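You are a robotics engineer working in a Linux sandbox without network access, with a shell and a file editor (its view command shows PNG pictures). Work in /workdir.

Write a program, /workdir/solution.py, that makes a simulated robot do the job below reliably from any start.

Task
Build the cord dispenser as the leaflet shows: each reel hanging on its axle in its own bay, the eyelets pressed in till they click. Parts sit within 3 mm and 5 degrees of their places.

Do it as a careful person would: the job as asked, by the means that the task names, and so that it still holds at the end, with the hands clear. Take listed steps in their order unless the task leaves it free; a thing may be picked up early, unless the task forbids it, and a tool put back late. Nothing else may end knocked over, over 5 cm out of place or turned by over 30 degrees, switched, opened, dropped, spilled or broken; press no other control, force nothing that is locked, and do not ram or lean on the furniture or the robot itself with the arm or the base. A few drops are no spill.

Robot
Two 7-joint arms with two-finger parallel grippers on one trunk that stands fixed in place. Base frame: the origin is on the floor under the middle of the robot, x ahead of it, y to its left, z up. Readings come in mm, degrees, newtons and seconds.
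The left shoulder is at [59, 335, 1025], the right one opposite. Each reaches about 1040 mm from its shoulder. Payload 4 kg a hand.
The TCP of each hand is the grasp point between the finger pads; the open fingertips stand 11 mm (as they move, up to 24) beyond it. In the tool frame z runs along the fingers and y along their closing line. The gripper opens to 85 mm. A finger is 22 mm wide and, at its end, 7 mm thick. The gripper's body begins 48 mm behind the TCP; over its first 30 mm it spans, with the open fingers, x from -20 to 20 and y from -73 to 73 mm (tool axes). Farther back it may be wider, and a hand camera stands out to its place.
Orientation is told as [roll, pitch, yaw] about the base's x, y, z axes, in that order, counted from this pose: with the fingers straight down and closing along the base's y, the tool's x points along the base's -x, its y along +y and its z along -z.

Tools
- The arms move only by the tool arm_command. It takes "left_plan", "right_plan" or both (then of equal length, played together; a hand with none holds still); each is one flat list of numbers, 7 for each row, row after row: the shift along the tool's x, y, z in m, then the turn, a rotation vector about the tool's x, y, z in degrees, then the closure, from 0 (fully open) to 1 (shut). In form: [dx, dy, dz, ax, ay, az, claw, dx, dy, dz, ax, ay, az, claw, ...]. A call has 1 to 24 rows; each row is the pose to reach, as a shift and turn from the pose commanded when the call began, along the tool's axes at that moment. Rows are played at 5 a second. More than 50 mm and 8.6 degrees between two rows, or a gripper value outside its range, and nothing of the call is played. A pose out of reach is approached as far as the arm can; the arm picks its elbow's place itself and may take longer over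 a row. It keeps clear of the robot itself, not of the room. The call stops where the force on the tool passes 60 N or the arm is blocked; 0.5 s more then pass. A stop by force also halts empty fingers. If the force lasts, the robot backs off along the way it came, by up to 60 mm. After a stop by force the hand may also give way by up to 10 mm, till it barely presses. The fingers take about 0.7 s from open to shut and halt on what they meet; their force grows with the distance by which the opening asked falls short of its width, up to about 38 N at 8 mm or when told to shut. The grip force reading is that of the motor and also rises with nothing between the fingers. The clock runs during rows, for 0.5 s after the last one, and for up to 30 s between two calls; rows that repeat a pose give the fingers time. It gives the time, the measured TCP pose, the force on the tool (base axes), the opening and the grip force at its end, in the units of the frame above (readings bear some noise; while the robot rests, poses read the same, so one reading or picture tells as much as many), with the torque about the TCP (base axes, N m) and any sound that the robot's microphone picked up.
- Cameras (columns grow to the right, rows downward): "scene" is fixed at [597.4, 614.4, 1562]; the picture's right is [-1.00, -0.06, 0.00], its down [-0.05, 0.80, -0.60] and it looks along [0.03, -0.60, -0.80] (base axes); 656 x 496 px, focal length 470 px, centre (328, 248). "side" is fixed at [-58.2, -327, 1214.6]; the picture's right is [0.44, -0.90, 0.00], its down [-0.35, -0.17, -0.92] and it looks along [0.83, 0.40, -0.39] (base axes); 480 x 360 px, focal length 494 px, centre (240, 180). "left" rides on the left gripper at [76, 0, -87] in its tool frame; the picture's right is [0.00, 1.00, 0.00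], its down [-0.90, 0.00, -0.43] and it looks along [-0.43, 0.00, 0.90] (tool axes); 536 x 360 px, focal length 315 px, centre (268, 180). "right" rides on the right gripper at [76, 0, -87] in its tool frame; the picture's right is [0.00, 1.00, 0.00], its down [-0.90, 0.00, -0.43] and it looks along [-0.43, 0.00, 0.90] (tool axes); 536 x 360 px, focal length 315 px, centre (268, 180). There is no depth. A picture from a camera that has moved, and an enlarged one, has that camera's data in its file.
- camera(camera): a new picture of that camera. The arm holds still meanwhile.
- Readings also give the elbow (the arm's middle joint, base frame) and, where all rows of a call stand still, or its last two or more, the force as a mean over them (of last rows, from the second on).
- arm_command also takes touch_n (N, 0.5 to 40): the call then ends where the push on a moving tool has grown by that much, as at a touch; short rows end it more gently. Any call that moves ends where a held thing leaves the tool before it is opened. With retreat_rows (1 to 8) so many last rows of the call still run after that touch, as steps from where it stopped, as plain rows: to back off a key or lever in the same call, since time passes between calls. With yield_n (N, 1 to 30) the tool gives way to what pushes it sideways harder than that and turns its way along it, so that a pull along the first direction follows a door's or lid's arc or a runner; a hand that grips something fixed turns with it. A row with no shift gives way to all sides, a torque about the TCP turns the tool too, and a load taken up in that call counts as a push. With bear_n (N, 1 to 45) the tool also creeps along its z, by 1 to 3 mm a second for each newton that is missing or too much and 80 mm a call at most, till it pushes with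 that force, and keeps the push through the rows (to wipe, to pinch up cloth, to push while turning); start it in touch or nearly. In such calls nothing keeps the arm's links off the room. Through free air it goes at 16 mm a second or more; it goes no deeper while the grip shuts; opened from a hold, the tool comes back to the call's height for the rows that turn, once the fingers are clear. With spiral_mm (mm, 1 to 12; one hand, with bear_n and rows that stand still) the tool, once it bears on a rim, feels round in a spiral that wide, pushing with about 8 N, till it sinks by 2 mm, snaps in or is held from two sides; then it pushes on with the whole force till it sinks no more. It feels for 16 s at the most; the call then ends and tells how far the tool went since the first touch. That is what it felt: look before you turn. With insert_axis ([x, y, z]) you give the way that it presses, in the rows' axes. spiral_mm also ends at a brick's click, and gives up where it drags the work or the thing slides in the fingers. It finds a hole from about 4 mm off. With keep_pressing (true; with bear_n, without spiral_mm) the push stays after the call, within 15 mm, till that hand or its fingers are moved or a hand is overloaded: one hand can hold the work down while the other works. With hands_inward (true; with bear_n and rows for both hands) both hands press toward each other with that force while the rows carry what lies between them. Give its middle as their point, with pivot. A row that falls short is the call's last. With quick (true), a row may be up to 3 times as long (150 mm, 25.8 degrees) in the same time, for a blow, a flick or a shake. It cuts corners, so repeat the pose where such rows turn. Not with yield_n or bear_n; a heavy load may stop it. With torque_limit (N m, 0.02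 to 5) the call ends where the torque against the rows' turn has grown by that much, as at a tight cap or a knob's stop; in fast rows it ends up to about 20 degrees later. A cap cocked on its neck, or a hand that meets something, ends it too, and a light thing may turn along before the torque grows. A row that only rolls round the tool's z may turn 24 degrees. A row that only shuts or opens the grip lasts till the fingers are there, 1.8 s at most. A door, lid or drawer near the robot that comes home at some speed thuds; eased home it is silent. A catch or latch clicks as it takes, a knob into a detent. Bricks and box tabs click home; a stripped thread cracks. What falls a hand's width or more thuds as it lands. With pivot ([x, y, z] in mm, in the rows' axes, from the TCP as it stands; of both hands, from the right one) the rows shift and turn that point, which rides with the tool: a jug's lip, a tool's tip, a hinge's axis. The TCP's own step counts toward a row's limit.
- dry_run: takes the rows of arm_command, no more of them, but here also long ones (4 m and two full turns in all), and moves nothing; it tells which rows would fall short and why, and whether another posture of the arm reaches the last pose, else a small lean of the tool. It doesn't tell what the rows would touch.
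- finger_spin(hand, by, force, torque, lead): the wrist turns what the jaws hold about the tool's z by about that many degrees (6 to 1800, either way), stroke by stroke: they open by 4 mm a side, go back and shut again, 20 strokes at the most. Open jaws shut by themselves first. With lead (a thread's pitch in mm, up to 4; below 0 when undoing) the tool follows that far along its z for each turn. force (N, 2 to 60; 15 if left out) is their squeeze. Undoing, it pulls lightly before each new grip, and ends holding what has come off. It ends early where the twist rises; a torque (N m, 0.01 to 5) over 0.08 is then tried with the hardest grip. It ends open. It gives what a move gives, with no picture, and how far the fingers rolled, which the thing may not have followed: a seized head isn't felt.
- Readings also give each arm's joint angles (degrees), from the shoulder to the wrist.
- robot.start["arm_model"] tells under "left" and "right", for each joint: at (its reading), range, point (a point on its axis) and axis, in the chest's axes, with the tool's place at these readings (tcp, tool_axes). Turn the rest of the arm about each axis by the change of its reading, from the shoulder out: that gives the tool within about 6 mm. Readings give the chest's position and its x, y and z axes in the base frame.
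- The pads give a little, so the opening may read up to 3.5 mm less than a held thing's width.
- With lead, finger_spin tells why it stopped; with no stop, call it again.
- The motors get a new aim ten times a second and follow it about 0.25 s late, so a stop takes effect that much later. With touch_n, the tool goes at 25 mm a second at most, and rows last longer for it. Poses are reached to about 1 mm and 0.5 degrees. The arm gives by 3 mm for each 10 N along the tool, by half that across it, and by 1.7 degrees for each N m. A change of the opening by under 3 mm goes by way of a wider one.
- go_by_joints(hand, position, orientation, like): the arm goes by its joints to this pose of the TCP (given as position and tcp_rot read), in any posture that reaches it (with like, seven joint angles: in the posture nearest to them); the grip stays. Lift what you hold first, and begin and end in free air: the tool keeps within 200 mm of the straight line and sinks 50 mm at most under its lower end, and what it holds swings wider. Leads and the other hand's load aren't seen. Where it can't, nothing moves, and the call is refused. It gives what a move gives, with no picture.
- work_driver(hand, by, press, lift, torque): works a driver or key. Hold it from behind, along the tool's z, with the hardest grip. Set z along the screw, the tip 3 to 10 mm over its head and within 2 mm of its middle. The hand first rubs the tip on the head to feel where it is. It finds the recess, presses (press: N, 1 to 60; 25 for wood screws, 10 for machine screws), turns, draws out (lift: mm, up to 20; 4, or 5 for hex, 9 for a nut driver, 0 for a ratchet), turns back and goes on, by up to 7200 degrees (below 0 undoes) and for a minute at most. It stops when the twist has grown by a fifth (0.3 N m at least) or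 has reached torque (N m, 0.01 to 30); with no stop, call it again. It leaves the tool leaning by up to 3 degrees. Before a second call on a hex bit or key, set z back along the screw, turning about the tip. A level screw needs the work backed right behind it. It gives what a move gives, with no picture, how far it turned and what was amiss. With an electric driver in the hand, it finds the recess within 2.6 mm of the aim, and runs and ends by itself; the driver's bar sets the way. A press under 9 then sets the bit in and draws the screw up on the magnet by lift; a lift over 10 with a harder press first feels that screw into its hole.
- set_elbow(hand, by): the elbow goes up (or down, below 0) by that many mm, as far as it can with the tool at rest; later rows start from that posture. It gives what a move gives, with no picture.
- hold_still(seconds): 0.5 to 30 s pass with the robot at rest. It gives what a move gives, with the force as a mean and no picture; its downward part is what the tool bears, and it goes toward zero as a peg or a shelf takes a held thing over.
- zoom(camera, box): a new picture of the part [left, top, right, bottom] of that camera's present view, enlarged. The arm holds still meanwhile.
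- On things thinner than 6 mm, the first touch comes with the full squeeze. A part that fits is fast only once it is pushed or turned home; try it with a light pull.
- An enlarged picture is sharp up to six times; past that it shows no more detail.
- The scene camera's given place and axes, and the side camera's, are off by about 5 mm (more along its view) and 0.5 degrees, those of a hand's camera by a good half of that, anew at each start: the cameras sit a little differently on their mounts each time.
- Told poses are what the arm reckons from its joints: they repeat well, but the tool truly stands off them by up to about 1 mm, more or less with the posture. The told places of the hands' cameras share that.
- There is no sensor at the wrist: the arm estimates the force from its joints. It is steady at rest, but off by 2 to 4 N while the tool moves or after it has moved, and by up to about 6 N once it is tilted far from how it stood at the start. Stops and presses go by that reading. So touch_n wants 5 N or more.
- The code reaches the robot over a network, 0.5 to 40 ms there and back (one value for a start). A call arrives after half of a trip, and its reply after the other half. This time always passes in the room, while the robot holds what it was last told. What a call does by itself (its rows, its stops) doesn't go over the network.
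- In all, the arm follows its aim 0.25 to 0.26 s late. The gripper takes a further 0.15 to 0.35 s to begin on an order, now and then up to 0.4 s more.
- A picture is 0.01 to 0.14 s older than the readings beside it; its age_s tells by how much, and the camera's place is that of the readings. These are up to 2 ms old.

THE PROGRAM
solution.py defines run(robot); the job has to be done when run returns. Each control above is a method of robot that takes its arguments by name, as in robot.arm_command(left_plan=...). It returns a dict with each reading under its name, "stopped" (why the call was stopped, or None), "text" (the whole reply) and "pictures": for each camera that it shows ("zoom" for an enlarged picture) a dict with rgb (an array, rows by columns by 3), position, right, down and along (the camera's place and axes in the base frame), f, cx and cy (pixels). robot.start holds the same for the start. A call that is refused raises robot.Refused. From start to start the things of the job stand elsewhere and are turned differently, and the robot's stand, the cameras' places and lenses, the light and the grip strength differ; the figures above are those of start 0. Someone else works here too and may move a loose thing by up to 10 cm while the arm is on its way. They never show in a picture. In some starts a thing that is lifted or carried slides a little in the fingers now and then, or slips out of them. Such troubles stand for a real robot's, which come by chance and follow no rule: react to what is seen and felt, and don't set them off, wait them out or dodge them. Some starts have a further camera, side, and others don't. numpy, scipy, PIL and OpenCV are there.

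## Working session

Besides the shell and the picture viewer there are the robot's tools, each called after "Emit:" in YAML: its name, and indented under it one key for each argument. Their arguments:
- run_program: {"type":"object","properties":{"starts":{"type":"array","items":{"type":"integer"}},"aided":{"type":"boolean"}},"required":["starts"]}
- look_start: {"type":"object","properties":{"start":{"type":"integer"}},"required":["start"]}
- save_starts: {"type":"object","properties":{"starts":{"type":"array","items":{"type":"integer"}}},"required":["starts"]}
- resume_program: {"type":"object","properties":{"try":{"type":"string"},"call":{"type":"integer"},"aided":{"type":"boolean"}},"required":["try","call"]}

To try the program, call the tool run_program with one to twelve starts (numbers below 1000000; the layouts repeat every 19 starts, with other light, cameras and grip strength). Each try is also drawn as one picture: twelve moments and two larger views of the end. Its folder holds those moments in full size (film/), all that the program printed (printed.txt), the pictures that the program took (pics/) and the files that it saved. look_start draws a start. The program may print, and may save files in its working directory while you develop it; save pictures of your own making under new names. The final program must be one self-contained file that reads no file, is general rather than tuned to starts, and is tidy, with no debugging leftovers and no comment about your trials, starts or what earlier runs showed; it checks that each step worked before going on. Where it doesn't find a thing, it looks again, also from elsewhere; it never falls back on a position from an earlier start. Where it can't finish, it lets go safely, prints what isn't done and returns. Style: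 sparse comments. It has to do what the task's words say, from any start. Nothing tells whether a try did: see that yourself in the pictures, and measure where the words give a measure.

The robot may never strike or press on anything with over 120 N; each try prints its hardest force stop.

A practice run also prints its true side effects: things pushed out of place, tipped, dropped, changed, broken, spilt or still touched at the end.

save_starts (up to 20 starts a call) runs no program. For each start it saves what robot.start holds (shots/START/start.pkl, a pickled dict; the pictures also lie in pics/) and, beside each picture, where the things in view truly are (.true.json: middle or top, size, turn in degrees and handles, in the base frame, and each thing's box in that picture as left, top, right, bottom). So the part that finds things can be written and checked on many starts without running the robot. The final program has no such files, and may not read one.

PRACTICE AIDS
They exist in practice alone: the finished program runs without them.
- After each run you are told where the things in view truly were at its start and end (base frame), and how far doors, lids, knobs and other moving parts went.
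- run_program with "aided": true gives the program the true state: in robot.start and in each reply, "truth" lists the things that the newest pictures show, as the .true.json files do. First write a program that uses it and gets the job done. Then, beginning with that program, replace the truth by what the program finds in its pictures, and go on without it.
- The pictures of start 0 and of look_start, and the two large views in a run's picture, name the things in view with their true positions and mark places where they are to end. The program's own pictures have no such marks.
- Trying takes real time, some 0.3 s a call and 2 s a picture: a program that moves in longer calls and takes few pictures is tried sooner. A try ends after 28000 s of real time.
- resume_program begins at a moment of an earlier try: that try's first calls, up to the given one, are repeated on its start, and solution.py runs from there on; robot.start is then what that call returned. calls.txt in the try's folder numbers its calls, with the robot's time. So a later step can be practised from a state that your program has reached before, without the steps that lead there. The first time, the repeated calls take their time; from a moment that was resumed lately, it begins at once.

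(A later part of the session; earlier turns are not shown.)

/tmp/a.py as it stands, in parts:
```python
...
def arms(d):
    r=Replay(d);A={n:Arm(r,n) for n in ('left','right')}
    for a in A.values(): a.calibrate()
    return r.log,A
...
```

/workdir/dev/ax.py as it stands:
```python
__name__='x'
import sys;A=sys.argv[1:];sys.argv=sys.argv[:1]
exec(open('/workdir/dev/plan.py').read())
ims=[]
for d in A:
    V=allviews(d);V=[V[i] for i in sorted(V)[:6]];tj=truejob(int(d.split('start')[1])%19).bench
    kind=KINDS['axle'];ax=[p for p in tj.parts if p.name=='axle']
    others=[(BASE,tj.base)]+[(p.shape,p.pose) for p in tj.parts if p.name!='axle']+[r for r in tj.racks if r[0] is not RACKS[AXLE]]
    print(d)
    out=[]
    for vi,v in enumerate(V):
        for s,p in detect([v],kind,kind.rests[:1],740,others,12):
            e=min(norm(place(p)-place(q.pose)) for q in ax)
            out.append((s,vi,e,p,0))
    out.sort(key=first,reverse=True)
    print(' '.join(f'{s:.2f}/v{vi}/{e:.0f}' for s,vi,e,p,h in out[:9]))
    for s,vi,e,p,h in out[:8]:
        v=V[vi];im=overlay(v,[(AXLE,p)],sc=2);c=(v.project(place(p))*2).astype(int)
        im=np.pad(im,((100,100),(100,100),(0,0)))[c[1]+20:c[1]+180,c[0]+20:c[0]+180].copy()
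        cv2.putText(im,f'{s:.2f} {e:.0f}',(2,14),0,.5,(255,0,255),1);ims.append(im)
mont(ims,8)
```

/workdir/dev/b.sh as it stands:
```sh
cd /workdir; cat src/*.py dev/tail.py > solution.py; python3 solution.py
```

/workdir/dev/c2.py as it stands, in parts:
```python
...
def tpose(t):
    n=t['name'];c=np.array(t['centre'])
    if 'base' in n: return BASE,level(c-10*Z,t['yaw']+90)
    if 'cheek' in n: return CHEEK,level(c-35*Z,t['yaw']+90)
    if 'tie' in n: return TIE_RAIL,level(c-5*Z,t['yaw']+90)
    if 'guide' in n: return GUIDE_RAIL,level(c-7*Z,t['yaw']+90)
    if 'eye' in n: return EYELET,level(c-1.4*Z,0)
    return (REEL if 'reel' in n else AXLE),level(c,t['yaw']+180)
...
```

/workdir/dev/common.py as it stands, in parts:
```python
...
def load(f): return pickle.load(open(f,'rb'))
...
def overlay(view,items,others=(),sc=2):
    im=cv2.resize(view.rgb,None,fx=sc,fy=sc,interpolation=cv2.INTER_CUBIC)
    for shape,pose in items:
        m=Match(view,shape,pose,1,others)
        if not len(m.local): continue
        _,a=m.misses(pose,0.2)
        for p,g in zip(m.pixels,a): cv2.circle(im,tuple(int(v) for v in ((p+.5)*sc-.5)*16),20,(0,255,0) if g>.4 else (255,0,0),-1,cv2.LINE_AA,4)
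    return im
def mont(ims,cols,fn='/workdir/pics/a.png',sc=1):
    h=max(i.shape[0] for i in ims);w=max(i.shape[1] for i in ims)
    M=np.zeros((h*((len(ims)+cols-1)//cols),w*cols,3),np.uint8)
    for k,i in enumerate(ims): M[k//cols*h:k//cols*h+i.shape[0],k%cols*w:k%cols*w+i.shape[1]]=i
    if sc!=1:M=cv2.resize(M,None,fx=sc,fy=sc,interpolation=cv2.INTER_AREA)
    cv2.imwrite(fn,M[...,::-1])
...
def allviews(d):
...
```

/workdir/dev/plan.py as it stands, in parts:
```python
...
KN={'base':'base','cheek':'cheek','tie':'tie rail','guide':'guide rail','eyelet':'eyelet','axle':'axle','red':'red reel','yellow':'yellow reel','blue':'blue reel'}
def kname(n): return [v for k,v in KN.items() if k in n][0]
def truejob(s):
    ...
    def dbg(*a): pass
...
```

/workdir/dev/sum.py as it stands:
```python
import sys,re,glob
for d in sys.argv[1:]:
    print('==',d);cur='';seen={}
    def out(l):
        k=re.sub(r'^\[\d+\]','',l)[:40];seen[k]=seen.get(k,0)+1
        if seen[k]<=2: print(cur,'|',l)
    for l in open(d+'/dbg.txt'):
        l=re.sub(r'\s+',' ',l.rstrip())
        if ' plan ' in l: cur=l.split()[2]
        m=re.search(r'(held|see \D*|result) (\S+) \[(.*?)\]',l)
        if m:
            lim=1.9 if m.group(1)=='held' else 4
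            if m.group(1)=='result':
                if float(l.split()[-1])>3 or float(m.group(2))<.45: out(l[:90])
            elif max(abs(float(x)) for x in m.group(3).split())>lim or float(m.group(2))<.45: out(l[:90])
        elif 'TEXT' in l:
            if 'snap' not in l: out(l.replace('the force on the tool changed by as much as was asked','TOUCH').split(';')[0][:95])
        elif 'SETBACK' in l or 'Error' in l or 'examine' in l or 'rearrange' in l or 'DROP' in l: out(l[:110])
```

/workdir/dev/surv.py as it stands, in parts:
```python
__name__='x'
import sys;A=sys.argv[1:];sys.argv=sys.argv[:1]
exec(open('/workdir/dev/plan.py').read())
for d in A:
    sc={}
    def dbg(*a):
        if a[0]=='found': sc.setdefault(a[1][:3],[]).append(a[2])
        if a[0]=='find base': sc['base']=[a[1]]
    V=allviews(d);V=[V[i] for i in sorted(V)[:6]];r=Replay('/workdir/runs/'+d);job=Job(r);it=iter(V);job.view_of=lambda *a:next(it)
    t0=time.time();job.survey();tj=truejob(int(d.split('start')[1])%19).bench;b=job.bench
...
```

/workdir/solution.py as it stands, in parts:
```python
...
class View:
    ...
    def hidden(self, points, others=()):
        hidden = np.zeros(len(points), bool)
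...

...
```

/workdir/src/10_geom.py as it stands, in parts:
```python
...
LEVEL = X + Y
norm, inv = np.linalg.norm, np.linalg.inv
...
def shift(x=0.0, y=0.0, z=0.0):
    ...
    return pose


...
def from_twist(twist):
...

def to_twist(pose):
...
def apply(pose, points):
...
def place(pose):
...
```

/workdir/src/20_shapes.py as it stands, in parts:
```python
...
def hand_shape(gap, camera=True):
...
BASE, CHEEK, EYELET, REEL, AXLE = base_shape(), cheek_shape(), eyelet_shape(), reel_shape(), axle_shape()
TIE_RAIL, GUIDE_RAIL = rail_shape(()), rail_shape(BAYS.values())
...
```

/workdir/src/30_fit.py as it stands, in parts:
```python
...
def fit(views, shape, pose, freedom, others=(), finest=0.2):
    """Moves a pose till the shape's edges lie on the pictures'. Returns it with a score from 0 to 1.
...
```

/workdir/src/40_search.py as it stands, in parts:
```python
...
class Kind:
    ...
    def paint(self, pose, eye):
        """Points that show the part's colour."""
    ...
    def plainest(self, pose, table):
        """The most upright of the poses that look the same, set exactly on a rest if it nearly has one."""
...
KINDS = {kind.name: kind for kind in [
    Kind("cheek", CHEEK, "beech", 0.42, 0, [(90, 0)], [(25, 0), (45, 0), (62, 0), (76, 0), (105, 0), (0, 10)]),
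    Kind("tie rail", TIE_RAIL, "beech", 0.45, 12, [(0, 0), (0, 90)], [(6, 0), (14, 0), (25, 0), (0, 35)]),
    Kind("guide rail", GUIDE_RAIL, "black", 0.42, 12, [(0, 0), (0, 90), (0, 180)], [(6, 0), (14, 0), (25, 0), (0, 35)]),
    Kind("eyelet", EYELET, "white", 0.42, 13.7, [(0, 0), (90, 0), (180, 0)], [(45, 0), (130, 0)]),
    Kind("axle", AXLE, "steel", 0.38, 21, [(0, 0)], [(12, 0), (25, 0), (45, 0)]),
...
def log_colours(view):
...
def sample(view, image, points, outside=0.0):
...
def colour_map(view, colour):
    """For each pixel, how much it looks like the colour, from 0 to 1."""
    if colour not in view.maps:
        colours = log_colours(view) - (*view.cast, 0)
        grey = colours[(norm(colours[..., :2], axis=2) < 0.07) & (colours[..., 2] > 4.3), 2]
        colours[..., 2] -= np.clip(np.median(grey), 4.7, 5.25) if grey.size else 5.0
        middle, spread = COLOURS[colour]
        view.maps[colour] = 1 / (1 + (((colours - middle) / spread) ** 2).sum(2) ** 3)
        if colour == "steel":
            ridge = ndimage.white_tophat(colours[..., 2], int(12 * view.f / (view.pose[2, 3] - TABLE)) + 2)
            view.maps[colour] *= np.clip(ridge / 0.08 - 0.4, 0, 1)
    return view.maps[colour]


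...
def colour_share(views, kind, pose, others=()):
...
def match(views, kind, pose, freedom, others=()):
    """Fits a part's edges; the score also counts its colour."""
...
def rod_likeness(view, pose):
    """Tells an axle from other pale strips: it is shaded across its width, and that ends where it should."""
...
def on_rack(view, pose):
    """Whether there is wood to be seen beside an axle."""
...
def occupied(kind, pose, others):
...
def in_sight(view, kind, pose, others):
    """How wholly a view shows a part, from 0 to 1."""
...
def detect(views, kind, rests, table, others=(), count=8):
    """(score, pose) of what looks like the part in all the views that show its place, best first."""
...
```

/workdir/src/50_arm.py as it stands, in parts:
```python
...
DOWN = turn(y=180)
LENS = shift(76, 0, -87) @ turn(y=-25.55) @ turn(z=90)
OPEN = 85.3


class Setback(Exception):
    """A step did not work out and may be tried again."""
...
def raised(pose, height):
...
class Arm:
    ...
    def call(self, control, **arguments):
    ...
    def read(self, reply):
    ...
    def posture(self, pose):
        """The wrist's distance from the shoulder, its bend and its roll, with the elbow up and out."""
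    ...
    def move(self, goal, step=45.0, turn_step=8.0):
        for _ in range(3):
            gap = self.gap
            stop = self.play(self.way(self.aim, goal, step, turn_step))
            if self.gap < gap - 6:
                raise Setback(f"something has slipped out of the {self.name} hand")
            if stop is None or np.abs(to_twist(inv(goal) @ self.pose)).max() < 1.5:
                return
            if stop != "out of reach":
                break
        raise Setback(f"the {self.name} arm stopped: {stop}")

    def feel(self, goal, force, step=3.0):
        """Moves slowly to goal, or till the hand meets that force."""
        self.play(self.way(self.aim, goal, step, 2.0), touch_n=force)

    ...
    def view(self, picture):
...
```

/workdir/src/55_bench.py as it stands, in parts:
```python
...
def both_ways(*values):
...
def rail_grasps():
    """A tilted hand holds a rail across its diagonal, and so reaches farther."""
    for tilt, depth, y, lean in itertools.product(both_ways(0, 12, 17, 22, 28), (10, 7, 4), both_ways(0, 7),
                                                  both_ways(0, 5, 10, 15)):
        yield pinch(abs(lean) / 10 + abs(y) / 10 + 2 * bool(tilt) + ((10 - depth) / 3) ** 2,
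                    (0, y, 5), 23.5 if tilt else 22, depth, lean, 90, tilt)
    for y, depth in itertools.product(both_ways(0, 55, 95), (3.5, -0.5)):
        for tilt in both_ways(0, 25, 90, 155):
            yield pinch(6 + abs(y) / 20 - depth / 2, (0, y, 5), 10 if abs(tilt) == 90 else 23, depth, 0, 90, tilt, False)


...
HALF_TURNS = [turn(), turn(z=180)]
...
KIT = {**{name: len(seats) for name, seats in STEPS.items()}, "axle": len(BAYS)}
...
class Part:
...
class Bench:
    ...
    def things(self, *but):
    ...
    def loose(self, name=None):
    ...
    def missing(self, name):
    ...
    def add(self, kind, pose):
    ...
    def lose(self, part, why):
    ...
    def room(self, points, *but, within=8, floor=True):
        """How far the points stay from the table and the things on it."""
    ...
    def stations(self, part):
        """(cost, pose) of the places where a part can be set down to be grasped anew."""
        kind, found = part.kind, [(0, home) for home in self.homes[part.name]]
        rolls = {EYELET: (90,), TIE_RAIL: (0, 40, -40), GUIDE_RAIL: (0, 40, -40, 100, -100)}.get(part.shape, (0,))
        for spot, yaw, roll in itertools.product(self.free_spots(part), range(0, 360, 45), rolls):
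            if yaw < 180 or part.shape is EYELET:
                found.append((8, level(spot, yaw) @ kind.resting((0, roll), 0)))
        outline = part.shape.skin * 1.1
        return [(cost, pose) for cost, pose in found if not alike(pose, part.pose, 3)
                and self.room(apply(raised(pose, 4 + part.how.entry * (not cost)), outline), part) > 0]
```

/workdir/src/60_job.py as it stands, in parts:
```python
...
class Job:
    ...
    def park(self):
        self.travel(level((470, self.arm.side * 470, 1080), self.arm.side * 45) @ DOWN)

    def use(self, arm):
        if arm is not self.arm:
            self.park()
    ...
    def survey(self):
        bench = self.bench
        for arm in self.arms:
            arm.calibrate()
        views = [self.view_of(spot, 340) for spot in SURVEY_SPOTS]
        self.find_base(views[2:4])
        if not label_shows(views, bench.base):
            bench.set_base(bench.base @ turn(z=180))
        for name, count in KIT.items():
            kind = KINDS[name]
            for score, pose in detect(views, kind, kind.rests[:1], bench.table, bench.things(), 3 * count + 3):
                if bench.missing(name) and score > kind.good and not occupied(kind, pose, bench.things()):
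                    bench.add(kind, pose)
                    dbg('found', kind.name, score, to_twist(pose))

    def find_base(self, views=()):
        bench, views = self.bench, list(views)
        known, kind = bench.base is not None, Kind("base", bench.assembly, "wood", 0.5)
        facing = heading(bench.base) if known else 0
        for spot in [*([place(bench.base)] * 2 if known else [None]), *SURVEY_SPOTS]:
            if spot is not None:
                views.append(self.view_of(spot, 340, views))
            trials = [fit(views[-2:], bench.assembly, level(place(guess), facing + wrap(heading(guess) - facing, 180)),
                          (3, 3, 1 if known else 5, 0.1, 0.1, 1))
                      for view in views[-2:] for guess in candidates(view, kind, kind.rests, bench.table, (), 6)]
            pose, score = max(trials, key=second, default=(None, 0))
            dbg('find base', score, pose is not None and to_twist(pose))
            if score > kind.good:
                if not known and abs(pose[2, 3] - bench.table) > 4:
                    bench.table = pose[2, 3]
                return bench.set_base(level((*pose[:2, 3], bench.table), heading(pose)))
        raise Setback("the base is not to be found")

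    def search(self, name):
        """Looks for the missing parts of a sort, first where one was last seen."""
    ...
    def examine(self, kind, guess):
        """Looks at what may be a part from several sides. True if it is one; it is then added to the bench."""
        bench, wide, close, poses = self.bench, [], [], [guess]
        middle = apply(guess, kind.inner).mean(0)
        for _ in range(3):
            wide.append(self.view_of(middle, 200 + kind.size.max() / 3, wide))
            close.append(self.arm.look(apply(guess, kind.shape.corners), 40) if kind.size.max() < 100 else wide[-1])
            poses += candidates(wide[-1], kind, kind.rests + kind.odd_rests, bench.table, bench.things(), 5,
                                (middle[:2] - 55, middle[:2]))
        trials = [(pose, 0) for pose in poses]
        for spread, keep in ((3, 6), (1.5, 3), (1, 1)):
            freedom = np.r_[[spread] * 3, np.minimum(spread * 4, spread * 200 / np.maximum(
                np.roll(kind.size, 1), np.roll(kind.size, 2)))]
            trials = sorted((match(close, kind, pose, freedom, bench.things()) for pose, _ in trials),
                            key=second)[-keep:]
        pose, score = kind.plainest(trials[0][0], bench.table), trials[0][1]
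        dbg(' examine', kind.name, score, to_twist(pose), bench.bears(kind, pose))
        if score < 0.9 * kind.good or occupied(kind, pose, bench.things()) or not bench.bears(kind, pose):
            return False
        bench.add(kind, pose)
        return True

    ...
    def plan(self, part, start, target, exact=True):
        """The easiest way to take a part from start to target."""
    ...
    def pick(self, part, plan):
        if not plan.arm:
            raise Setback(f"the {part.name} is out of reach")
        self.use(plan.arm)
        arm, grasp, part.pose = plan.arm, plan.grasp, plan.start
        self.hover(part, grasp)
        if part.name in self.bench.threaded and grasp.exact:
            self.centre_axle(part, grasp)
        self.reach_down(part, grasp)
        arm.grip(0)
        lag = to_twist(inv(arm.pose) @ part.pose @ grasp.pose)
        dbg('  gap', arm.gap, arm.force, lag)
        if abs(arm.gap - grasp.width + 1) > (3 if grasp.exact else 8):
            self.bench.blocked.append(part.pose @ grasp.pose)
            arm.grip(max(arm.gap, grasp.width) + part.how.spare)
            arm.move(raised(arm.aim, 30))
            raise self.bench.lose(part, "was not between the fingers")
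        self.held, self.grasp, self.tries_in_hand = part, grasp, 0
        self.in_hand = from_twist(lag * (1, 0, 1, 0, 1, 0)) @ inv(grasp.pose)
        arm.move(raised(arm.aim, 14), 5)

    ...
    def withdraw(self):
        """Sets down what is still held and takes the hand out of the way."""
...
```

```bash
cd /workdir && cat > dev/e2.py <<'E'
__name__='x'
import sys;A=sys.argv[1:];sys.argv=sys.argv[:1]
exec(open('/workdir/dev/plan.py').read())
V=allviews('013_start18');ks=[i for i in sorted(V) if i>169]
print([t for t in V[ks[-1]].truth if 'guide' in t['name']])
p=from_twist(np.array([610.7,26.03,761.48,179.9,-6.09,0.01]))
ims=[V[ks[-1]].rgb,overlay(V[ks[-2]],[(GUIDE_RAIL,p)],sc=1)]
V=allviews('013_start15');V=[V[i] for i in sorted(V)[:6]];job=truejob(15);b=job.bench;k=KINDS['tie rail'];t=b.loose('tie rail')[0]
for v in V[2:4]:
    ims.append(overlay(v,[(TIE_RAIL,t.pose)],sc=1));print(in_sight(v,k,t.pose,()),colour_share([v],k,t.pose),fit([v],TIE_RAIL,t.pose,np.ones(6))[1],v.cast,[(round(s,2),place(p)) for s,p in detect([v],k,k.rests[:1],740,(),6)][:2])
    pts=k.paint(t.pose,place(v.pose));print([np.median(sample(v,l,pts)) for l in (log_colours(v)-(*v.cast,0)).transpose(2,0,1)])
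mont(ims,2)
reel=b.loose('blue reel')[0];ax=min(b.loose('axle'),key=lambda a:abs(a.pose[0,3]-642));b.parts=[p for p in b.parts if p.name!='axle' or p is ax];arm=job.arms[1]
for g in ax.how.grasps[:2]:
  for P in (ax.pose,reel.pose):
    for tw in HALF_TURNS: T=P@tw@g.pose;print(place(T),np.array(arm.posture(T)),b.room(apply(T,hand_shape(20).skin),ax))
E
python3 dev/e2.py 2>&1 | tail -20; grep "found axle\|plan axle" runs/013_start15/dbg.txt | tr -s ' '| cut -c1-100 | head -6
```

```text
[{'name': 'guide rail', 'centre': [611.0, 26.0, 759.0], 'size': [240.0, 22.0, 14.0], 'yaw': -94.0, 'tilt': 0, 'foot_top_z': [752.0, 766.0]}]
0.19275665893189037 0.6403066496072958 0.8717683038347862 [-0.03 -0.05] [(np.float64(0.28), array([601.13, 130.08, 752.01])), (np.float64(0.12), array([600.52, 147.96, 752.  ]))]
[np.float64(0.12636947631835938), np.float64(0.18684005737304688), np.float64(5.247035980224609)]
1.0 0.4343134694969289 0.7291835514648688 [-0.03 -0.05] [(np.float64(0.32), array([601.13, 129.62, 751.93])), (np.float64(0.19), array([601.03, 147.45, 752.12]))]
[np.float64(0.08591723442077637), np.float64(0.2152249813079834), np.float64(5.501866102218628)]
[ 658.07 -286.54  777.99] [604.01  62.78  87.44] 1.8999999999999773
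[ 625.93 -223.46  777.99] [ 580.93   60.12 -101.79] 1.900000000000034
[ 533.   -179.4   792.99] [504.68  53.97  35.86] 1.4000000000000057
[ 533.   -108.6   792.99] [ 530.82   56.36 -148.49] 1.3999999999999915
[ 658.07 -286.54  781.99] [604.43  63.18  87.57] 3.6567743474345207
[ 625.93 -223.46  781.99] [ 581.38   60.52 -101.64] 3.6567743474345207
[ 533.   -179.4   796.99] [505.31  54.4   36.13] 1.4000000000000057
[ 533.   -108.6   796.99] [ 531.42   56.78 -148.27] 1.3999999999999915
[18] found axle 0.68 [ 690.79 -229.05 760.75 0.01 0. 27.69]
[18] found axle 0.62 [ 592.15 -279.36 760.83 -0.01 -0. 27.77]
[18] found axle 0.47 [ 982.73 -115.33 760.74 -0. -0.04 179.81]
[263] plan axle right 2.38 (array([ 690.79, -229.05, 761. ]), array([ 0., 0., -0.]), array([655.25, 
[322] plan axle right 2.33 (array([ 592.15, -279.36, 761. ]), array([-0., -0., 0.]), array([553.45, 
[374] plan axle None inf None
```

View /workdir/pics/a.png

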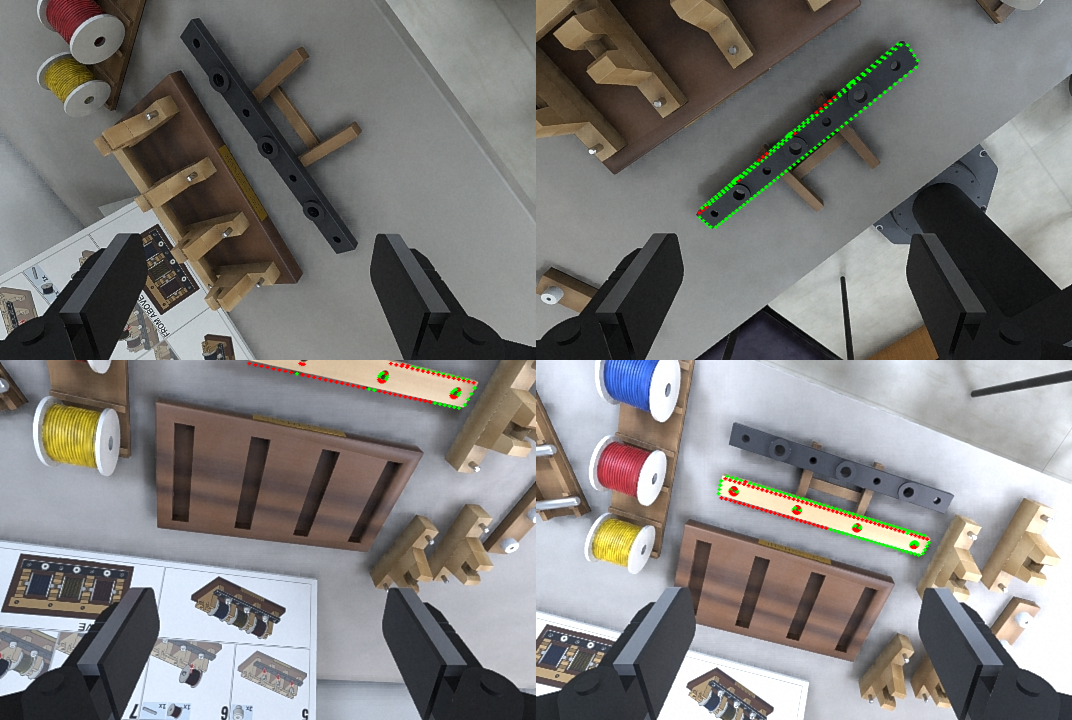

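```bash
cd /workdir && cat > dev/ed.py <<'E'
import glob
class Ed:
    def __init__(s,k): s.p=glob.glob(f'/workdir/src/{k}*.py')[0];s.s=open(s.p).read()
    def r(s,a,b):
        if s.s.count(a)!=1: print('!! count',s.s.count(a),a[:70])
        s.s=s.s.replace(a,b);open(s.p,'w').write(s.s);return s
    def between(s,a,b,new):
        i=s.s.index(a);j=s.s.index(b,i) if b else len(s.s);s.s=s.s[:i]+new+s.s[j:];open(s.p,'w').write(s.s);return s
E
python3 - <<'E'
exec(open('dev/ed.py').read())
e=Ed(40)
e.r('''        view.maps[colour] = 1 / (1 + (((colours - middle) / spread) ** 2).sum(2) ** 3)
''','''        glare = np.interp(view.rgb.max(2), (220, 255), (0, 0.4))[..., None] * LEVEL
        view.maps[colour] = 1 / (1 + (((colours - middle * (1 - glare)) / spread) ** 2).sum(2) ** 3)
''')
e=Ed(50)
e.r('OPEN = 85.3\n','OPEN = 85.3\nUSUAL_JOINTS = (-38, 20, -30, 80, 10, 83, 145)\n')
e.r('''            if stop != "out of reach":
                break''','''            if stop != "out of reach" and "left the tool" not in stop:
                break''')
e.r('''    def feel(self''','''    def unwind(self):
        """Changes to the usual posture at the present pose, if the arm is in another one."""
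        if np.abs(np.subtract(self.joints, USUAL_JOINTS)).max() > 80:
            angles = Rotation.from_matrix((self.aim @ DOWN)[:3, :3]).as_euler("xyz", degrees=True)
            self.read(self.call(self.robot.go_by_joints, hand=self.name, position=place(self.aim).tolist(),
                                orientation=angles.tolist(), like=list(USUAL_JOINTS)))
            dbg('unwind', self.joints, to_twist(inv(self.aim) @ self.pose))

    def feel(self''')
e=Ed(55)
e.r("both_ways(0, 25, 90, 155)","both_ways(0, 25, 90, 147)")
e.r("TIE_RAIL: (0, 40, -40), GUIDE_RAIL: (0, 40, -40, 100, -100)","TIE_RAIL: both_ways(0, 57), GUIDE_RAIL: both_ways(0, 57, 112)")
e=Ed(60)
e.r('''self.arm.side * 45) @ DOWN)
''','''self.arm.side * 45) @ DOWN)
        with contextlib.suppress(Setback):
            self.arm.unwind()
''')
e.between("                if bench.missing(name) and score > kind.good and not occ","    def find_base",'''                if bench.missing(name) and not occupied(kind, pose, bench.things()):
                    dbg('found', kind.name, score, to_twist(pose))
                    if score < kind.good + 0.13:
                        bench.last_seen[name] = place(pose)
                        break
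                    bench.add(kind, pose)
        for name in KIT:
            with contextlib.suppress(Setback):
                self.search(name)

''')
e.r('''                            key=second)[-keep:]''','''                            key=lambda trial: trial[1] - 0.15 * (kind.plainest(trial[0], bench.table)[2, 2] < -0.7))[-keep:]
            dbg('   trials', [(round(s, 2), round(p[2, 2], 1)) for p, s in trials])''')
e.r('''            raise Setback(f"the {part.name} is out of reach")''','''            raise self.bench.lose(part, "cannot be grasped where it lies")''')
E
cat > dev/drops.py <<'E'


import random
_pick, _play = Job.pick, Arm.play
_D = {'t': None, 'rng': None}


def pick(self, part, plan):
    _D['rng'] = _D['rng'] or random.Random(int(np.asarray(self.arm.robot.start['pictures']['left']['rgb']).sum()) + SEED)
    _D['t'] = None
    _pick(self, part, plan)
    _D['job'] = self
    if _D['rng'].random() < RATE.get(part.name.split()[-1], 0) and plan.grasp.exact:
        _D['t'] = _D['rng'].randrange(1, SPAN)


def play(self, poses, **o):
    if _D['t'] is None or not _D['job'].held or o:
        return _play(self, poses, **o)
    _D['t'] -= len(poses)
    if _D['t'] > 0:
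        return _play(self, poses)
    k = max(0, len(poses) + _D['t'] - 2)
    _D['t'] = None
    if k > 12:
        _play(self, poses[:k - 12]); poses = poses[k - 12:]; k = 12
    batch = poses[:k + 5]
    claw = float(np.interp(self.gap + 6, (0, 20.9, 42.8, OPEN), (1, 0.75, 0.5, 0)))
    rows = [[*to_twist(inv(self.aim) @ p) / (1e3, 1e3, 1e3, 1, 1, 1), 1.0 if i < k else claw] for i, p in enumerate(batch + [batch[-1]] * 3)]
    rows += [[*to_twist(inv(self.aim) @ raised(batch[-1], h)) / (1e3, 1e3, 1e3, 1, 1, 1), claw] for h in (8, 16)]
    self.read(self.call(self.robot.arm_command, **{self.name + "_plan": np.ravel(rows).tolist()}))
    self.aim = self.pose
    _play(self, [self.aim] * 3)
    dbg('DROP', _D['job'].held.name, place(batch[min(k + 2, len(batch) - 1)] @ _D['job'].in_hand).round())
    return "the held thing left the tool"


Job.pick, Arm.play = pick, play
_complete = Job.complete


def complete(self, name):
    try:
        _complete(self, name)
    except Setback as s:
        dbg('SETBACK FAILED', name, s); print('FAILED', name, s)
        self.withdraw()


Job.complete = complete
E
cat > dev/exam.py <<'E'
__name__='x'
import sys;A=sys.argv[1:];sys.argv=sys.argv[:1]
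exec(open('/workdir/dev/plan.py').read())
V=allviews(A[0]);job=truejob(int(A[0].split('start')[1])%19);ims=[]
for l in open(f'runs/{A[0]}/dbg.txt'):
    m=re.match(r'\[(\d+)\] +(candidate|examine \D+) [\d.]+ \[(.*?)\]',l)
    if not m: continue
    if m.group(2)=='candidate': g=from_twist(np.array(m.group(3).split(),float));continue
    if A[1:] and m.group(1) not in A[1:]: continue
    kind=KINDS[m.group(2)[8:]];e=int(m.group(1));W=[V[i] for i in sorted(V) if i<=e][-6 if kind.size.max()<100 else -3:];vs=iter(W)
    T={(t['name'],tuple(t['centre'])):t for v in W for t in v.truth if any(k in t['name'] for k in KN) and 'rest' not in t['name']}.values()
    job.bench.parts=[Part(KINDS[kname(t['name'])],tpose(t)[1]) for t in T if kname(t['name'])!='base' and not(kname(t['name'])==kind.name and norm(t['centre']-place(g))<45)]
    print(e,[(t['centre'],t['yaw'],t['tilt']) for t in T if kname(t['name'])==kind.name and norm(t['centre']-place(g))<80])
    job.view_of=lambda *a:next(vs);job.arm.look=lambda *a:next(vs)
    p=job.bench.parts[-1].pose if job.examine(kind,g) else from_twist(np.array(m.group(3).split(),float))
    ims+=[overlay(v,[(kind.shape,p)],job.bench.things(),sc=1) for v in W[len(W)//6::len(W)//3]]
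mont(ims,3,sc=.7)
E
sh dev/b.sh 2>&1 | tail -3; python3 dev/exam.py 013_start18 178 2>&1 | tail -8 | sed 's/np.float64//g' & python3 dev/ax.py 013_start15 2>&1 | tail -3; wait; python3 dev/surv.py 013_start15 2>&1 | tail -1
```

```text
013_start15
0.78/v0/1 0.62/v0/1 0.47/v1/313 0.31/v0/15 0.31/v3/181 0.27/v1/320 0.26/v1/304 0.25/v1/316 0.23/v1/301
178 [([611.0, 26.0, 759.0], -94.0, 0)]
   trials [((0.74), (-1.0)), ((0.74), (-1.0)), ((0.74), (-1.0)), ((0.74), (1.0)), ((0.74), (1.0)), ((0.74), (1.0))]
   trials [((0.74), (1.0)), ((0.74), (1.0)), ((0.74), (1.0))]
   trials [((0.74), (1.0))]
 examine guide rail 0.74 [611.26  26.16 754.    -0.    -0.   176.07] True
StopIteration
```

```bash
cd /workdir && python3 - <<'E'
exec(open('dev/ed.py').read())
Ed(40).r('''                if abs(rest[2, nearest]) > 0.9 and abs(table + rest[2, 3] - pose[2, 3]) < 2.5:''','''                if lies_like(shift(z=table) @ rest, pose, 2.5):''').r('''class Kind:''','''def lies_like(a, b, within):
    """Whether two poses have the same side up and the same height."""
    return abs(a[2, 3] - b[2, 3]) < within and norm([*abs(a[2, :2]) - abs(b[2, :2]), a[2, 2] - b[2, 2]]) < 0.15


class Kind:''')
Ed(55).between("        return (any(abs(pose[2, 3] - self.table","\n    def easiest",'''        return (any(lies_like(raised(rest, self.table), pose, 5) for rest in kind.rests)
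                or self.room(apply(pose, kind.shape.skin), floor=False) < 7)
''').r('''        at_home = pose[2, 2] > 0.999 and abs(pose[2, 3] - self.table - kind.rests[0][2, 3]) < 1
        if at_home and len''','''        if lies_like(raised(kind.rests[0], self.table), pose, 1) and len''')
E
sed -i 's/job.view_of=lambda \*a:next(it)/job.view_of=lambda *a:next(it);job.search=lambda n:0/' dev/surv.py
cat > dev/e2.py <<'E'
__name__='x'
import sys;A=sys.argv[1:];sys.argv=sys.argv[:1]
exec(open('/workdir/dev/plan.py').read())
V=allviews('013_start15');V=[V[i] for i in sorted(V)[:2]];b=truejob(15).bench;k=KINDS['axle'];ims=[]
for v in V:
    ims+=[v.rgb,np.dstack([(colour_map(v,'steel')*255).astype(np.uint8)]*3)]
    for t in b.loose('axle'): print(place(t.pose),np.array([in_sight(v,k,t.pose,b.things(t)),colour_share([v],k,t.pose),fit([v],AXLE,t.pose,np.ones(6))[1],rod_likeness(v,t.pose)]),on_rack(v,t.pose))
mont(ims[:2],2)
E
python3 dev/e2.py 2>&1 | tail
```

```text
[ 593. -280.  761.] [1.   0.98 0.5  1.02] True
[ 642. -255.  761.] [1.   0.94 0.5  1.08] True
[ 691. -230.  761.] [1.   0.95 0.57 1.06] True
[ 593. -280.  761.] [0.  0.  0.  0.4] False
[ 642. -255.  761.] [0.01 0.   0.33 0.4 ] True
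[ 691. -230.  761.] [1.   1.   0.59 1.05] True
```

View /workdir/pics/a.png

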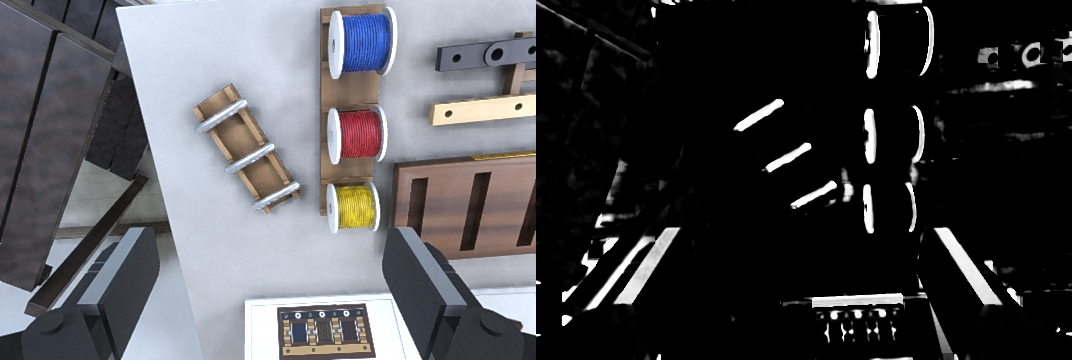

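```bash
cd /workdir && python3 - <<'E'
exec(open('dev/ed.py').read())
Ed(40).r('''[:3] + spots[:, None]).max(1) > 0.3]
''','''[:3] + spots[:, None]).max(1) > 0.3]
        spots = spots[~view.hidden(apply(home @ rest, kind.inner).mean(0) + spots)]
''')
Ed(60).r("3 * count + 3","5 * count + 2")
E
python3 dev/surv.py 013_start15 013_start17 2>&1 | tail -2 & python3 dev/surv.py 013_start9 013_start10 2>&1 | tail -2; wait
cat > dev/bd.sh <<'E'
cd /workdir; (cat src/*.py; echo; echo "SEED, SPAN, RATE = $1"; cat dev/drops.py dev/tail.py) > solution.py; python3 solution.py 2>&1 | tail -3
E
sh dev/bd.sh "1, 28, dict(cheek=.5, rail=.5, eyelet=.5, axle=.4, reel=.45)"
```

```text
013_start9 14 err 999 ['yellow reel'] head -0.0 label [0.48, 0.02] base0.78 che0.65 tie0.59 gui0.58 eye0.61 red0.58 yel0.48 blu0.63 axl0.60 38
013_start10 15 err 1.9 [] head 0.3 label [0.64, 0.02] base0.82 che0.63 tie0.68 gui0.68 eye0.71 red0.67 yel0.60 blu0.69 axl0.53 42
013_start15 15 err 2.2 [] head 0.5 label [0.43, 0.02] base0.80 che0.69 tie0.70 gui0.65 eye0.56 red0.67 yel0.67 blu0.72 axl0.62 44
013_start17 15 err 1.9 [] head 0.3 label [0.51, 0.02] base0.82 che0.71 tie0.70 gui0.73 eye0.71 red0.68 yel0.58 blu0.73 axl0.62 39
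```

Emit:
run_program:
  starts: [14,15]
  aided: true

```text
start 14: the program ran to its end; ended at 2389 s after 1152 calls; force stops 0; side effects: none; picture: runs/014_start14/film.png
truly, at the start (base frame, mm): dispenser base middle [748.0, 26.0, 750.0], turned -92.0 degrees; side cheek middle [579.0, 231.0, 775.0], turned -91.0 degrees; side cheek middle [580.0, 285.0, 775.0], turned -105.0 degrees; side cheek middle [762.0, 202.0, 775.0], turned -83.0 degrees; side cheek middle [719.0, 279.0, 775.0], turned -85.0 degrees; steel axle middle [544.0, -276.0, 761.0], turned 163.0 degrees; red reel middle [631.0, -155.0, 776.0], turned 178.0 degrees; steel axle middle [596.0, -292.0, 761.0], turned 163.0 degrees; yellow reel middle [716.0, -158.0, 776.0], turned 178.0 degrees; steel axle middle [649.0, -307.0, 761.0], turned 163.0 degrees; blue reel middle [546.0, -153.0, 776.0], turned 178.0 degrees; guide rail middle [553.0, 22.0, 759.0], turned -87.0 degrees; tie rail middle [607.0, 25.0, 757.0], turned -87.0 degrees; cord eyelet middle [695.0, 390.0, 755.0], turned -92.0 degrees; cord eyelet middle [745.0, 388.0, 755.0], turned -92.0 degrees; cord eyelet middle [795.0, 386.0, 755.0], turned -92.0 degrees
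truly, at the end (base frame, mm): dispenser base middle [745.0, 26.0, 750.0], turned -91.0 degrees; side cheek middle [746.0, 61.0, 783.0], turned 89.0 degrees; side cheek middle [747.0, 131.0, 783.0], turned -91.0 degrees; side cheek middle [743.0, -79.0, 783.0], turned -91.0 degrees; side cheek middle [745.0, -9.0, 783.0], turned -91.0 degrees; steel axle middle [745.0, -44.0, 804.0], turned 179.0 degrees; red reel middle [747.0, 96.0, 787.0], turned -1.0 degrees; yellow reel middle [746.0, 26.0, 803.0], turned 179.0 degrees; steel axle middle [608.0, -37.0, 745.0], turned 110.0 degrees; blue reel middle [745.0, -44.0, 803.0], turned 179.0 degrees; guide rail middle [700.0, 27.0, 785.0], turned -91.0 degrees; tie rail middle [791.0, 26.0, 783.0], turned -91.0 degrees; cord eyelet middle [699.0, -43.0, 793.0], turned -120.0 degrees; cord eyelet middle [700.0, 27.0, 793.0], turned -116.0 degrees; cord eyelet middle [797.0, 302.0, 750.0], turned 148.0 degrees; axle rest middle [596.0, -292.0, 750.0], turned -107.0 degrees
FAILED eyelet no eyelet is to be found
FAILED red reel the red reel cannot be grasped where it lies

start 15: the program ran to its end; ended at 4215 s after 1305 calls; force stops 0; side effects: cd guide on the floor; picture: runs/014_start15/film.png
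truly, at the start (base frame, mm): dispenser base middle [733.0, 43.0, 750.0], turned -89.0 degrees; side cheek middle [612.0, 214.0, 775.0], turned -86.0 degrees; side cheek middle [569.0, 278.0, 775.0], turned -84.0 degrees; side cheek middle [798.0, 222.0, 775.0], turned -96.0 degrees; side cheek middle [769.0, 287.0, 775.0], turned -85.0 degrees; steel axle middle [593.0, -280.0, 761.0], turned -153.0 degrees; red reel middle [618.0, -144.0, 776.0], turned 180.0 degrees; steel axle middle [642.0, -255.0, 761.0], turned -153.0 degrees; yellow reel middle [703.0, -145.0, 776.0], turned 180.0 degrees; steel axle middle [691.0, -230.0, 761.0], turned -153.0 degrees; blue reel middle [533.0, -144.0, 776.0], turned 180.0 degrees; guide rail middle [551.0, 58.0, 759.0], turned -88.0 degrees; tie rail middle [605.0, 60.0, 757.0], turned -88.0 degrees; cord eyelet middle [654.0, 354.0, 755.0], turned -87.0 degrees; cord eyelet middle [704.0, 356.0, 755.0], turned -87.0 degrees; cord eyelet middle [754.0, 358.0, 755.0], turned -87.0 degrees
truly, at the end (base frame, mm): dispenser base middle [731.0, 43.0, 750.0], turned -89.0 degrees; side cheek middle [731.0, 78.0, 783.0], turned -88.0 degrees; side cheek middle [733.0, 8.0, 783.0], turned -89.0 degrees; side cheek middle [729.0, 148.0, 783.0], turned -89.0 degrees; side cheek middle [734.0, -62.0, 783.0], turned -89.0 degrees; steel axle middle [730.0, 114.0, 804.0], turned -178.0 degrees; red reel middle [729.0, 114.0, 803.0], turned -178.0 degrees; steel axle middle [732.0, 44.0, 804.0], turned -178.0 degrees; yellow reel middle [732.0, 44.0, 803.0], turned -178.0 degrees; steel axle middle [733.0, -26.0, 804.0], turned 1.0 degrees; blue reel middle [733.0, -26.0, 803.0], turned 1.0 degrees; guide rail middle [206.0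, 181.0, 41.0], turned -102.0 degrees; tie rail middle [777.0, 45.0, 783.0], turned -88.0 degrees; cord eyelet middle [677.0, 260.0, 750.0], turned 95.0 degrees; cord eyelet middle [701.0, 318.0, 748.0], turned -125.0 degrees; cord eyelet middle [686.0, -19.0, 770.0], turned -113.0 degrees
FAILED guide rail no guide rail is to be found
FAILED eyelet the eyelet is not where it was
```

```bash
cd /workdir && sed -i "s/elif 'SETBACK' in l or/elif 'slipped out' in l: pass\n        elif 'unwind' in l or 'SETBACK' in l or/" dev/sum.py; python3 dev/sum.py runs/014_start14 2>&1 | sed 's/^[a-z]* | //' | awk '!/examine/ || $0 ~ / 0\.[3-9]/' | cut -c1-100 | head -90
```

```text
== runs/014_start14
[6] unwind [-38.5, 19.2, -28.5, 79.4, 9.4, 83.8, 145.4] [ 0.14 -0. -0.2 -0.3 -0.1 0.1 ]
[27] examine tie rail 0.82 [608.41 24.54 752. -0. -0. 2.81] True
[39] examine yellow reel 0.75 [ 715.27 -158.03 776. 0. -0. -1.93] True
[52] DROP cheek [693. 17. 784.]
[61] examine cheek 0.55 [676.02 55.29 767.6 89.82 -30.2 -3.13] True
[66] see cheek 0.44 [ 2.15 -0.83 0.14 -0.01 0.07 -0.36] [763.02 202.51 740.14] 0.93
[125] DROP cheek [740. 73. 802.]
[141] examine cheek 0.73 [738.99 72.72 761.57 -0. -0. -2.64] True
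[158] DROP cheek [749. 61. 764.]
[160] TEXT ["stopped in row 10 (left hand): TOUCH
[161] TEXT ["stopped in row 8 (left hand): TOUCH
[163] held 0.47 [ -2.7 0.35 -15.89 0.33 0.73 -0.21] gap 18.0
[167] TEXT ["stopped in row 11 (left hand): TOUCH
[168] TEXT ["stopped in row 8 (left hand): TOUCH
[170] held 0.63 [-0.12 0.21 -9.69 0.31 0.51 0.05] gap 18.0
[174] TEXT ["stopped in row 11 (left hand): TOUCH
[177] held 0.67 [ 1.89 0.16 0.61 0.07 -1.96 0.35] gap 18.0
[180] TEXT ["stopped in row 9 (left hand): TOUCH
[187] TEXT ["stopped in row 9 (left hand): TOUCH
[188] TEXT ["stopped in row 7 (left hand): TOUCH
[190] SETBACK the cheek does not go in
[204] SETBACK the cheek cannot be grasped where it lies
[213] examine cheek 0.61 [673.13 55.08 771.08 91.35 -21.09 -7.58] True
[213] rearrange cheek right 25.05 [580.71 285.1 740. 0. -0. -14.94] [ 34.66 -18.71 0. ] [ 53.14 -14.
[219] TEXT ["stopped in row 9 (right hand): TOUCH
[231] held 0.58 [ 0.14 2.1 -2.26 -0.46 -0.09 0.26] gap 42.5
[251] DROP cheek [652. 190. 834.]
[260] examine cheek 0.75 [653.57 187.69 740. -0. -0. 170.94] True
[286] see tie rail 0.77 [-4.6 0.54 0.14 0.04 -0. 4.34] [603.8 24.85 752.14] 0.64
[296] held 0.88 [-0.53 -2.61 2.04 -0.65 -1.26 -0.17] gap 23.8
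[307] result 0.77 [ 0.57 -1.38 1.91 -0.48 -2.12 -0.03] 3.61
[398] DROP eyelet [769. 304. 784.]
[411] examine eyelet 0.46 [796.97 301.37 748.6 -0.01 -0.01 -98.38] True
[415] see eyelet 0.31 [-2.34 0.66 -0.02 -0. -0. -0. ] [794.7 300.5 748.58] 0.86
[415] SETBACK the eyelet is not where it was
[428] examine eyelet 0.5 [798.15 301.88 749.09 -2.61 -8.07 -35.74] True
[432] see eyelet 0.27 [-2.89 0.91 0.01 0.02 -0. -0. ] [795.35 300.75 748.87] 0.94
[432] SETBACK the eyelet is not where it was
[445] examine eyelet 0.45 [797.97 302.49 749.14 5.73 -8.18 69.86] False
[454] examine eyelet 0.36 [885.87 183.04 755.31 -5.96 -89.86 -5.96] False
[500] SETBACK no eyelet is to be found
[511] examine eyelet 0.56 [798.26 302.27 749.05 -0.52 -7.54 -7.83] True
[515] see eyelet 0.33 [-3.07 0.66 -0.01 0.01 -0. -0. ] [795.44 300.94 748.69] 0.88
[528] examine eyelet 0.47 [ 796.87 301.83 749.22 -15.61 -3.22 -155.99] False
[556] examine eyelet 0.39 [864.1 -26.02 766.99 64. -72.51 64. ] False
[579] examine eyelet 0.33 [ 912.34 268.39 756.87 -12. -111.71 -8.06] False
[581] SETBACK no eyelet is to be found
[592] examine eyelet 0.55 [798.07 302.2 748.6 -0. -0.02 -1.55] True
[597] see eyelet 0.31 [-3.79 0.77 -0.02 -0. -0. -0. ] [794.36 301.07 748.58] 0.93
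[610] examine eyelet 0.53 [ 796.88 301.84 748.6 -0. -0. -101.91] True
[614] see eyelet 0.31 [-2.48 0.33 -0.02 -0. -0. 0. ] [794.61 300.76 748.58] 0.79
[627] examine eyelet 0.33 [894.21 182.68 762.12 84.53 -70.94 70.93] False
[636] examine eyelet 0.51 [798.19 302.66 748.6 0. -0. 49.16] True
[641] see eyelet 0.31 [-3.79 0.3 -0.02 -0. -0.01 -0. ] [794.89 300.78 748.58] 0.86
[654] examine eyelet 0.48 [798. 301.99 749.04 -2.02 -7.05 -31.93] True
[658] see eyelet 0.27 [-2.77 0.62 0. 0.02 -0. -0. ] [795.55 300.54 748.87] 0.9
[671] examine eyelet 0.52 [797.05 301.98 748.6 -0. -0. -93.16] True
[675] see eyelet 0.31 [-2.71 0.25 -0.02 -0. -0.01 -0. ] [794.52 300.98 748.58] 0.93
[688] examine eyelet 0.33 [892.82 181.48 764.91 83.53 -70.41 71.38] False
[697] examine eyelet 0.53 [798.22 302.27 749.07 -0.43 -7.94 -6.2 ] True
[701] see eyelet 0.31 [-2.95 0.75 -0. 0.02 0. -0. ] [795.48 301. 748.7 ] 0.93
[714] examine eyelet 0.47 [798.33 302.23 749.15 -2.61 -9.42 -30.95] False
[723] examine eyelet 0.35 [897.07 180.3 750.33 -6.23 -89.84 -6.23] False
[738] examine eyelet 0.34 [ 869.81 19.33 753.15 -8.44 -125.57 -4.32] False
[765] examine eyelet 0.35 [904.11 227.71 756.44 15.53 -89.03 15.52] False
[767] SETBACK FAILED eyelet no eyelet is to be found
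[818] DROP red reel [ 655. -106. 848.]
[830] examine red reel 0.76 [622.62 -89.49 768. -0. -0. 17.41] True
[851] held 0.35 [-0.67 -0.2 1.85 -0.59 -0. -0.35] gap 47.2
[851] held 0.46 [-0.85 -1.4 1.97 -4.48 -0. -0.89] gap 47.2
[857] TEXT ["stopped in row 13 (left hand): TOUCH
[858] TEXT ["stopped in row 7 (left hand): TOUCH
[860] held 0.37 [-0.53 0.18 2. 1.3 0. -0.45] gap 46.4
[860] held 0.79 [-0.17 1.18 1.86 4.1 0. 0.33] gap 46.4
[864] TEXT ["stopped in row 6 (left hand): TOUCH
[870] TEXT ["stopped in row 13 (left hand): TOUCH
[871] TEXT ["stopped in row 6 (left hand): TOUCH
[877] TEXT ["stopped in row 12 (left hand): TOUCH
[884] TEXT ["stopped in row 12 (left hand): TOUCH
[887] SETBACK the red reel does not go in
[913] DROP red reel [ 650. -114. 819.]
[925] examine red reel 0.8 [562.59 -52.6 768. -0. 0. -72.58] True
[940] SETBACK the red reel was not between the fingers
[953] examine red reel 0.75 [552.99 -57.03 768. 0. 0. 108.63] True
[983] result 0.4 [-2.94 -1.97 -3.19 0.05 0. -0.73] 5.11
[986] result 0.37 [-0.25 -1.5 -6.94 1.35 0. -0.42] 7.81
[988] result 0.35 [-0.71 -1.39 -6.24 1.95 0. -0.38] 7.46
[988] SETBACK the red reel has not gone home
[999] examine red reel 0.87 [747.71 95.64 789.29 -0. 0. -0.88] True
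```

```bash
cd /workdir && cat > dev/tr.py <<'E'
import sys,pickle
L=pickle.load(open(f'/workdir/runs/{sys.argv[1]}/log.pkl','rb'));last=None
import numpy as np
for i in range(int(sys.argv[2]),min(len(L),int(sys.argv[3]))):
    T=L[i][2].get('truth')
    if T:
        now={f"{t['name'].split()[-1]}{[int(v) for v in t['centre']]}y{int(t['yaw'])}t{t['tilt']}".replace(' ','') for t in T if any(k in t['name'] for k in sys.argv[4:])}
        last=last or set();new=now-last;last|=now
        if new: print(i,*sorted(new))
E
python3 dev/tr.py 014_start14 812 1000 axle red 2>&1 | tail -22; awk -F'[][]' '($2>=830&&$2<=858||$2>=887&&$2<=983) && !/trials|TEXT|base|SETB|cand|exam/' runs/014_start14/dbg.txt | tr -s ' ' | cut -c1-95
```

```text
912 axle[598,-42,763]y99t80 reel[562,-52,767]y107t90
931 axle[601,-41,762]y98t77
934 axle[591,-43,758]y92t63 reel[558,-55,773]y94t73
935 axle[591,-43,758]y93t62 reel[559,-55,773]y94t72
938 axle[597,-41,756]y95t66 reel[558,-55,772]y97t76
939 axle[596,-41,756]y95t67 reel[552,-57,767]y109t90
959 axle[597,-41,756]y95t67 reel[551,-57,767]y108t90
960 axle[597,-41,756]y95t68 reel[551,-57,767]y109t90
962 axle[590,-43,756]y92t67 reel[547,-58,767]y108t89
963 axle[590,-43,756]y93t66 reel[547,-58,767]y109t90
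966 axle[597,-41,756]y96t68
967 axle[608,-37,746]y109t89 reel[552,-57,781]y108t90
968 axle[608,-37,745]y110t90 reel[551,-57,798]y109t90
969 reel[630,3,798]y64t89
970 reel[630,3,852]y64t89
971 reel[686,47,852]y33t91
972 reel[685,47,869]y33t91
973 reel[747,95,870]y-1t90
975 reel[746,96,839]y-2t90
977 reel[747,96,829]y-2t90
980 reel[747,97,804]y-2t90
981 reel[747,96,787]y-1t90
[830] plan red reel left 0.85 (array([622.62, -89.49, 768. ]), array([ 2.99, -9.54, 0. ]), arra
[834] see red reel 0.59 [ 0.13 0.24 0.23 -0.02 -0. -0.07] [622.67 -89.23 768.23] 0.94
[839] squeeze 60.5
[843] gap 47.2 [-1. -0.4 0.1] [-0.6 -0.85 -1.49 0.15 -0.3 0.15]
[850] carried 163.67
[851] held 0.35 [-0.67 -0.2 1.85 -0.59 -0. -0.35] gap 47.2
[851] held 0.46 [-0.85 -1.4 1.97 -4.48 -0. -0.89] gap 47.2
[851] off 3.36 [-0.57 -0.74 64.15 -4.6 0.14 -1. ]
[853] held 0.7 [-0.45 -0.44 1.01 -1.26 -0. 0.26] gap 47.2
[853] off 1.28 [-0.5 -0.38 35.88 -1.53 -0.08 0.03]
[855] held 0.71 [-0.01 -0.05 -0.23 -0.22 -0. -0.13] gap 47.2
[855] off 0.55 [ 0.18 -0.51 24.92 0.1 -0.14 -0.06]
[857] down (0, 0) [ 0.54 0.18 13.13 0.4 -0.04 -0.01] [ 0.6 -0.4 1.1]
[858] down (0, 0) [ 0.01 0.21 9.72 0.1 -0.04 0.04] [-0.9 -0.3 0.1]
[887] held 0.78 [ 0.01 0. 0.05 0.02 0. -0.02] gap 46.4
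[889] carried 157.0
[891] held 0.86 [ 0.12 -0.01 -0.03 0.03 -0. -0.06] gap 46.4
[897] plan red reel left 0.96 (array([ 629.39, -155.34, 776. ]), array([ -0.67, -14.98, 0. ]), 
[900] see red reel 0.59 [ 0.97 -0.09 0.26 -0.03 0. 0.04] [ 630.36 -155.47 776.26] 0.87
[905] squeeze 60.8
[909] gap 47.2 [-1.7 -0.8 2. ] [-0.2 0.22 1.55 -0.31 -0.1 -0.17]
[913] DROP red reel [ 650. -114. 819.]
[925] plan red reel left 1.92 (array([562.59, -52.6 , 768. ]), array([ 9.54, 2.99, -0. ]), arra
[929] see red reel 0.64 [-0.16 0.06 0.22 -0.04 0. -0.04] [562.59 -52.77 768.22] 0.96
[934] squeeze 60.5
[938] gap 49.7 [-0.8 1. -1.9] [ 0.35 0.05 -0.13 0.02 -0.2 -0.09]
[953] plan red reel left 1.95 (array([552.99, -57.03, 768. ]), array([ 9.48, 3.19, -0. ]), arra
[957] see red reel 0.68 [ 0.12 0.34 0.17 -0.03 0. -0.16] [552.63 -57.02 768.17] 0.98
[962] squeeze 60.8
[966] gap 46.1 [-2.6 0.1 1.7] [ 0.32 -0.23 0.84 0.03 -0.2 0.02]
[973] carried 169.62
[974] held 0.75 [-0.29 -0.02 0.7 -0.13 -0. 0.14] gap 46.1
[974] off 1.34 [ 0.92 -0.9 66.53 -0.37 -0.14 0.27]
[976] held 0.74 [-0.04 0.01 0.28 0.03 0. -0.02] gap 46.1
[976] off 0.54 [-0.26 0.05 35.3 0.14 -0.06 -0.24]
[978] held 0.73 [-0.09 -0.01 -0.04 -0.12 -0. 0. ] gap 46.1
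[978] off 0.24 [ 0.14 0.09 25.38 0.11 -0.03 -0.19]
[980] down (0, 0) [ 0.02 0.51 1.28 0.11 -0.03 -0.19] [-0.6 0.2 0.3]
[983] result 0.4 [-2.94 -1.97 -3.19 0.05 0. -0.73] 5.11
```

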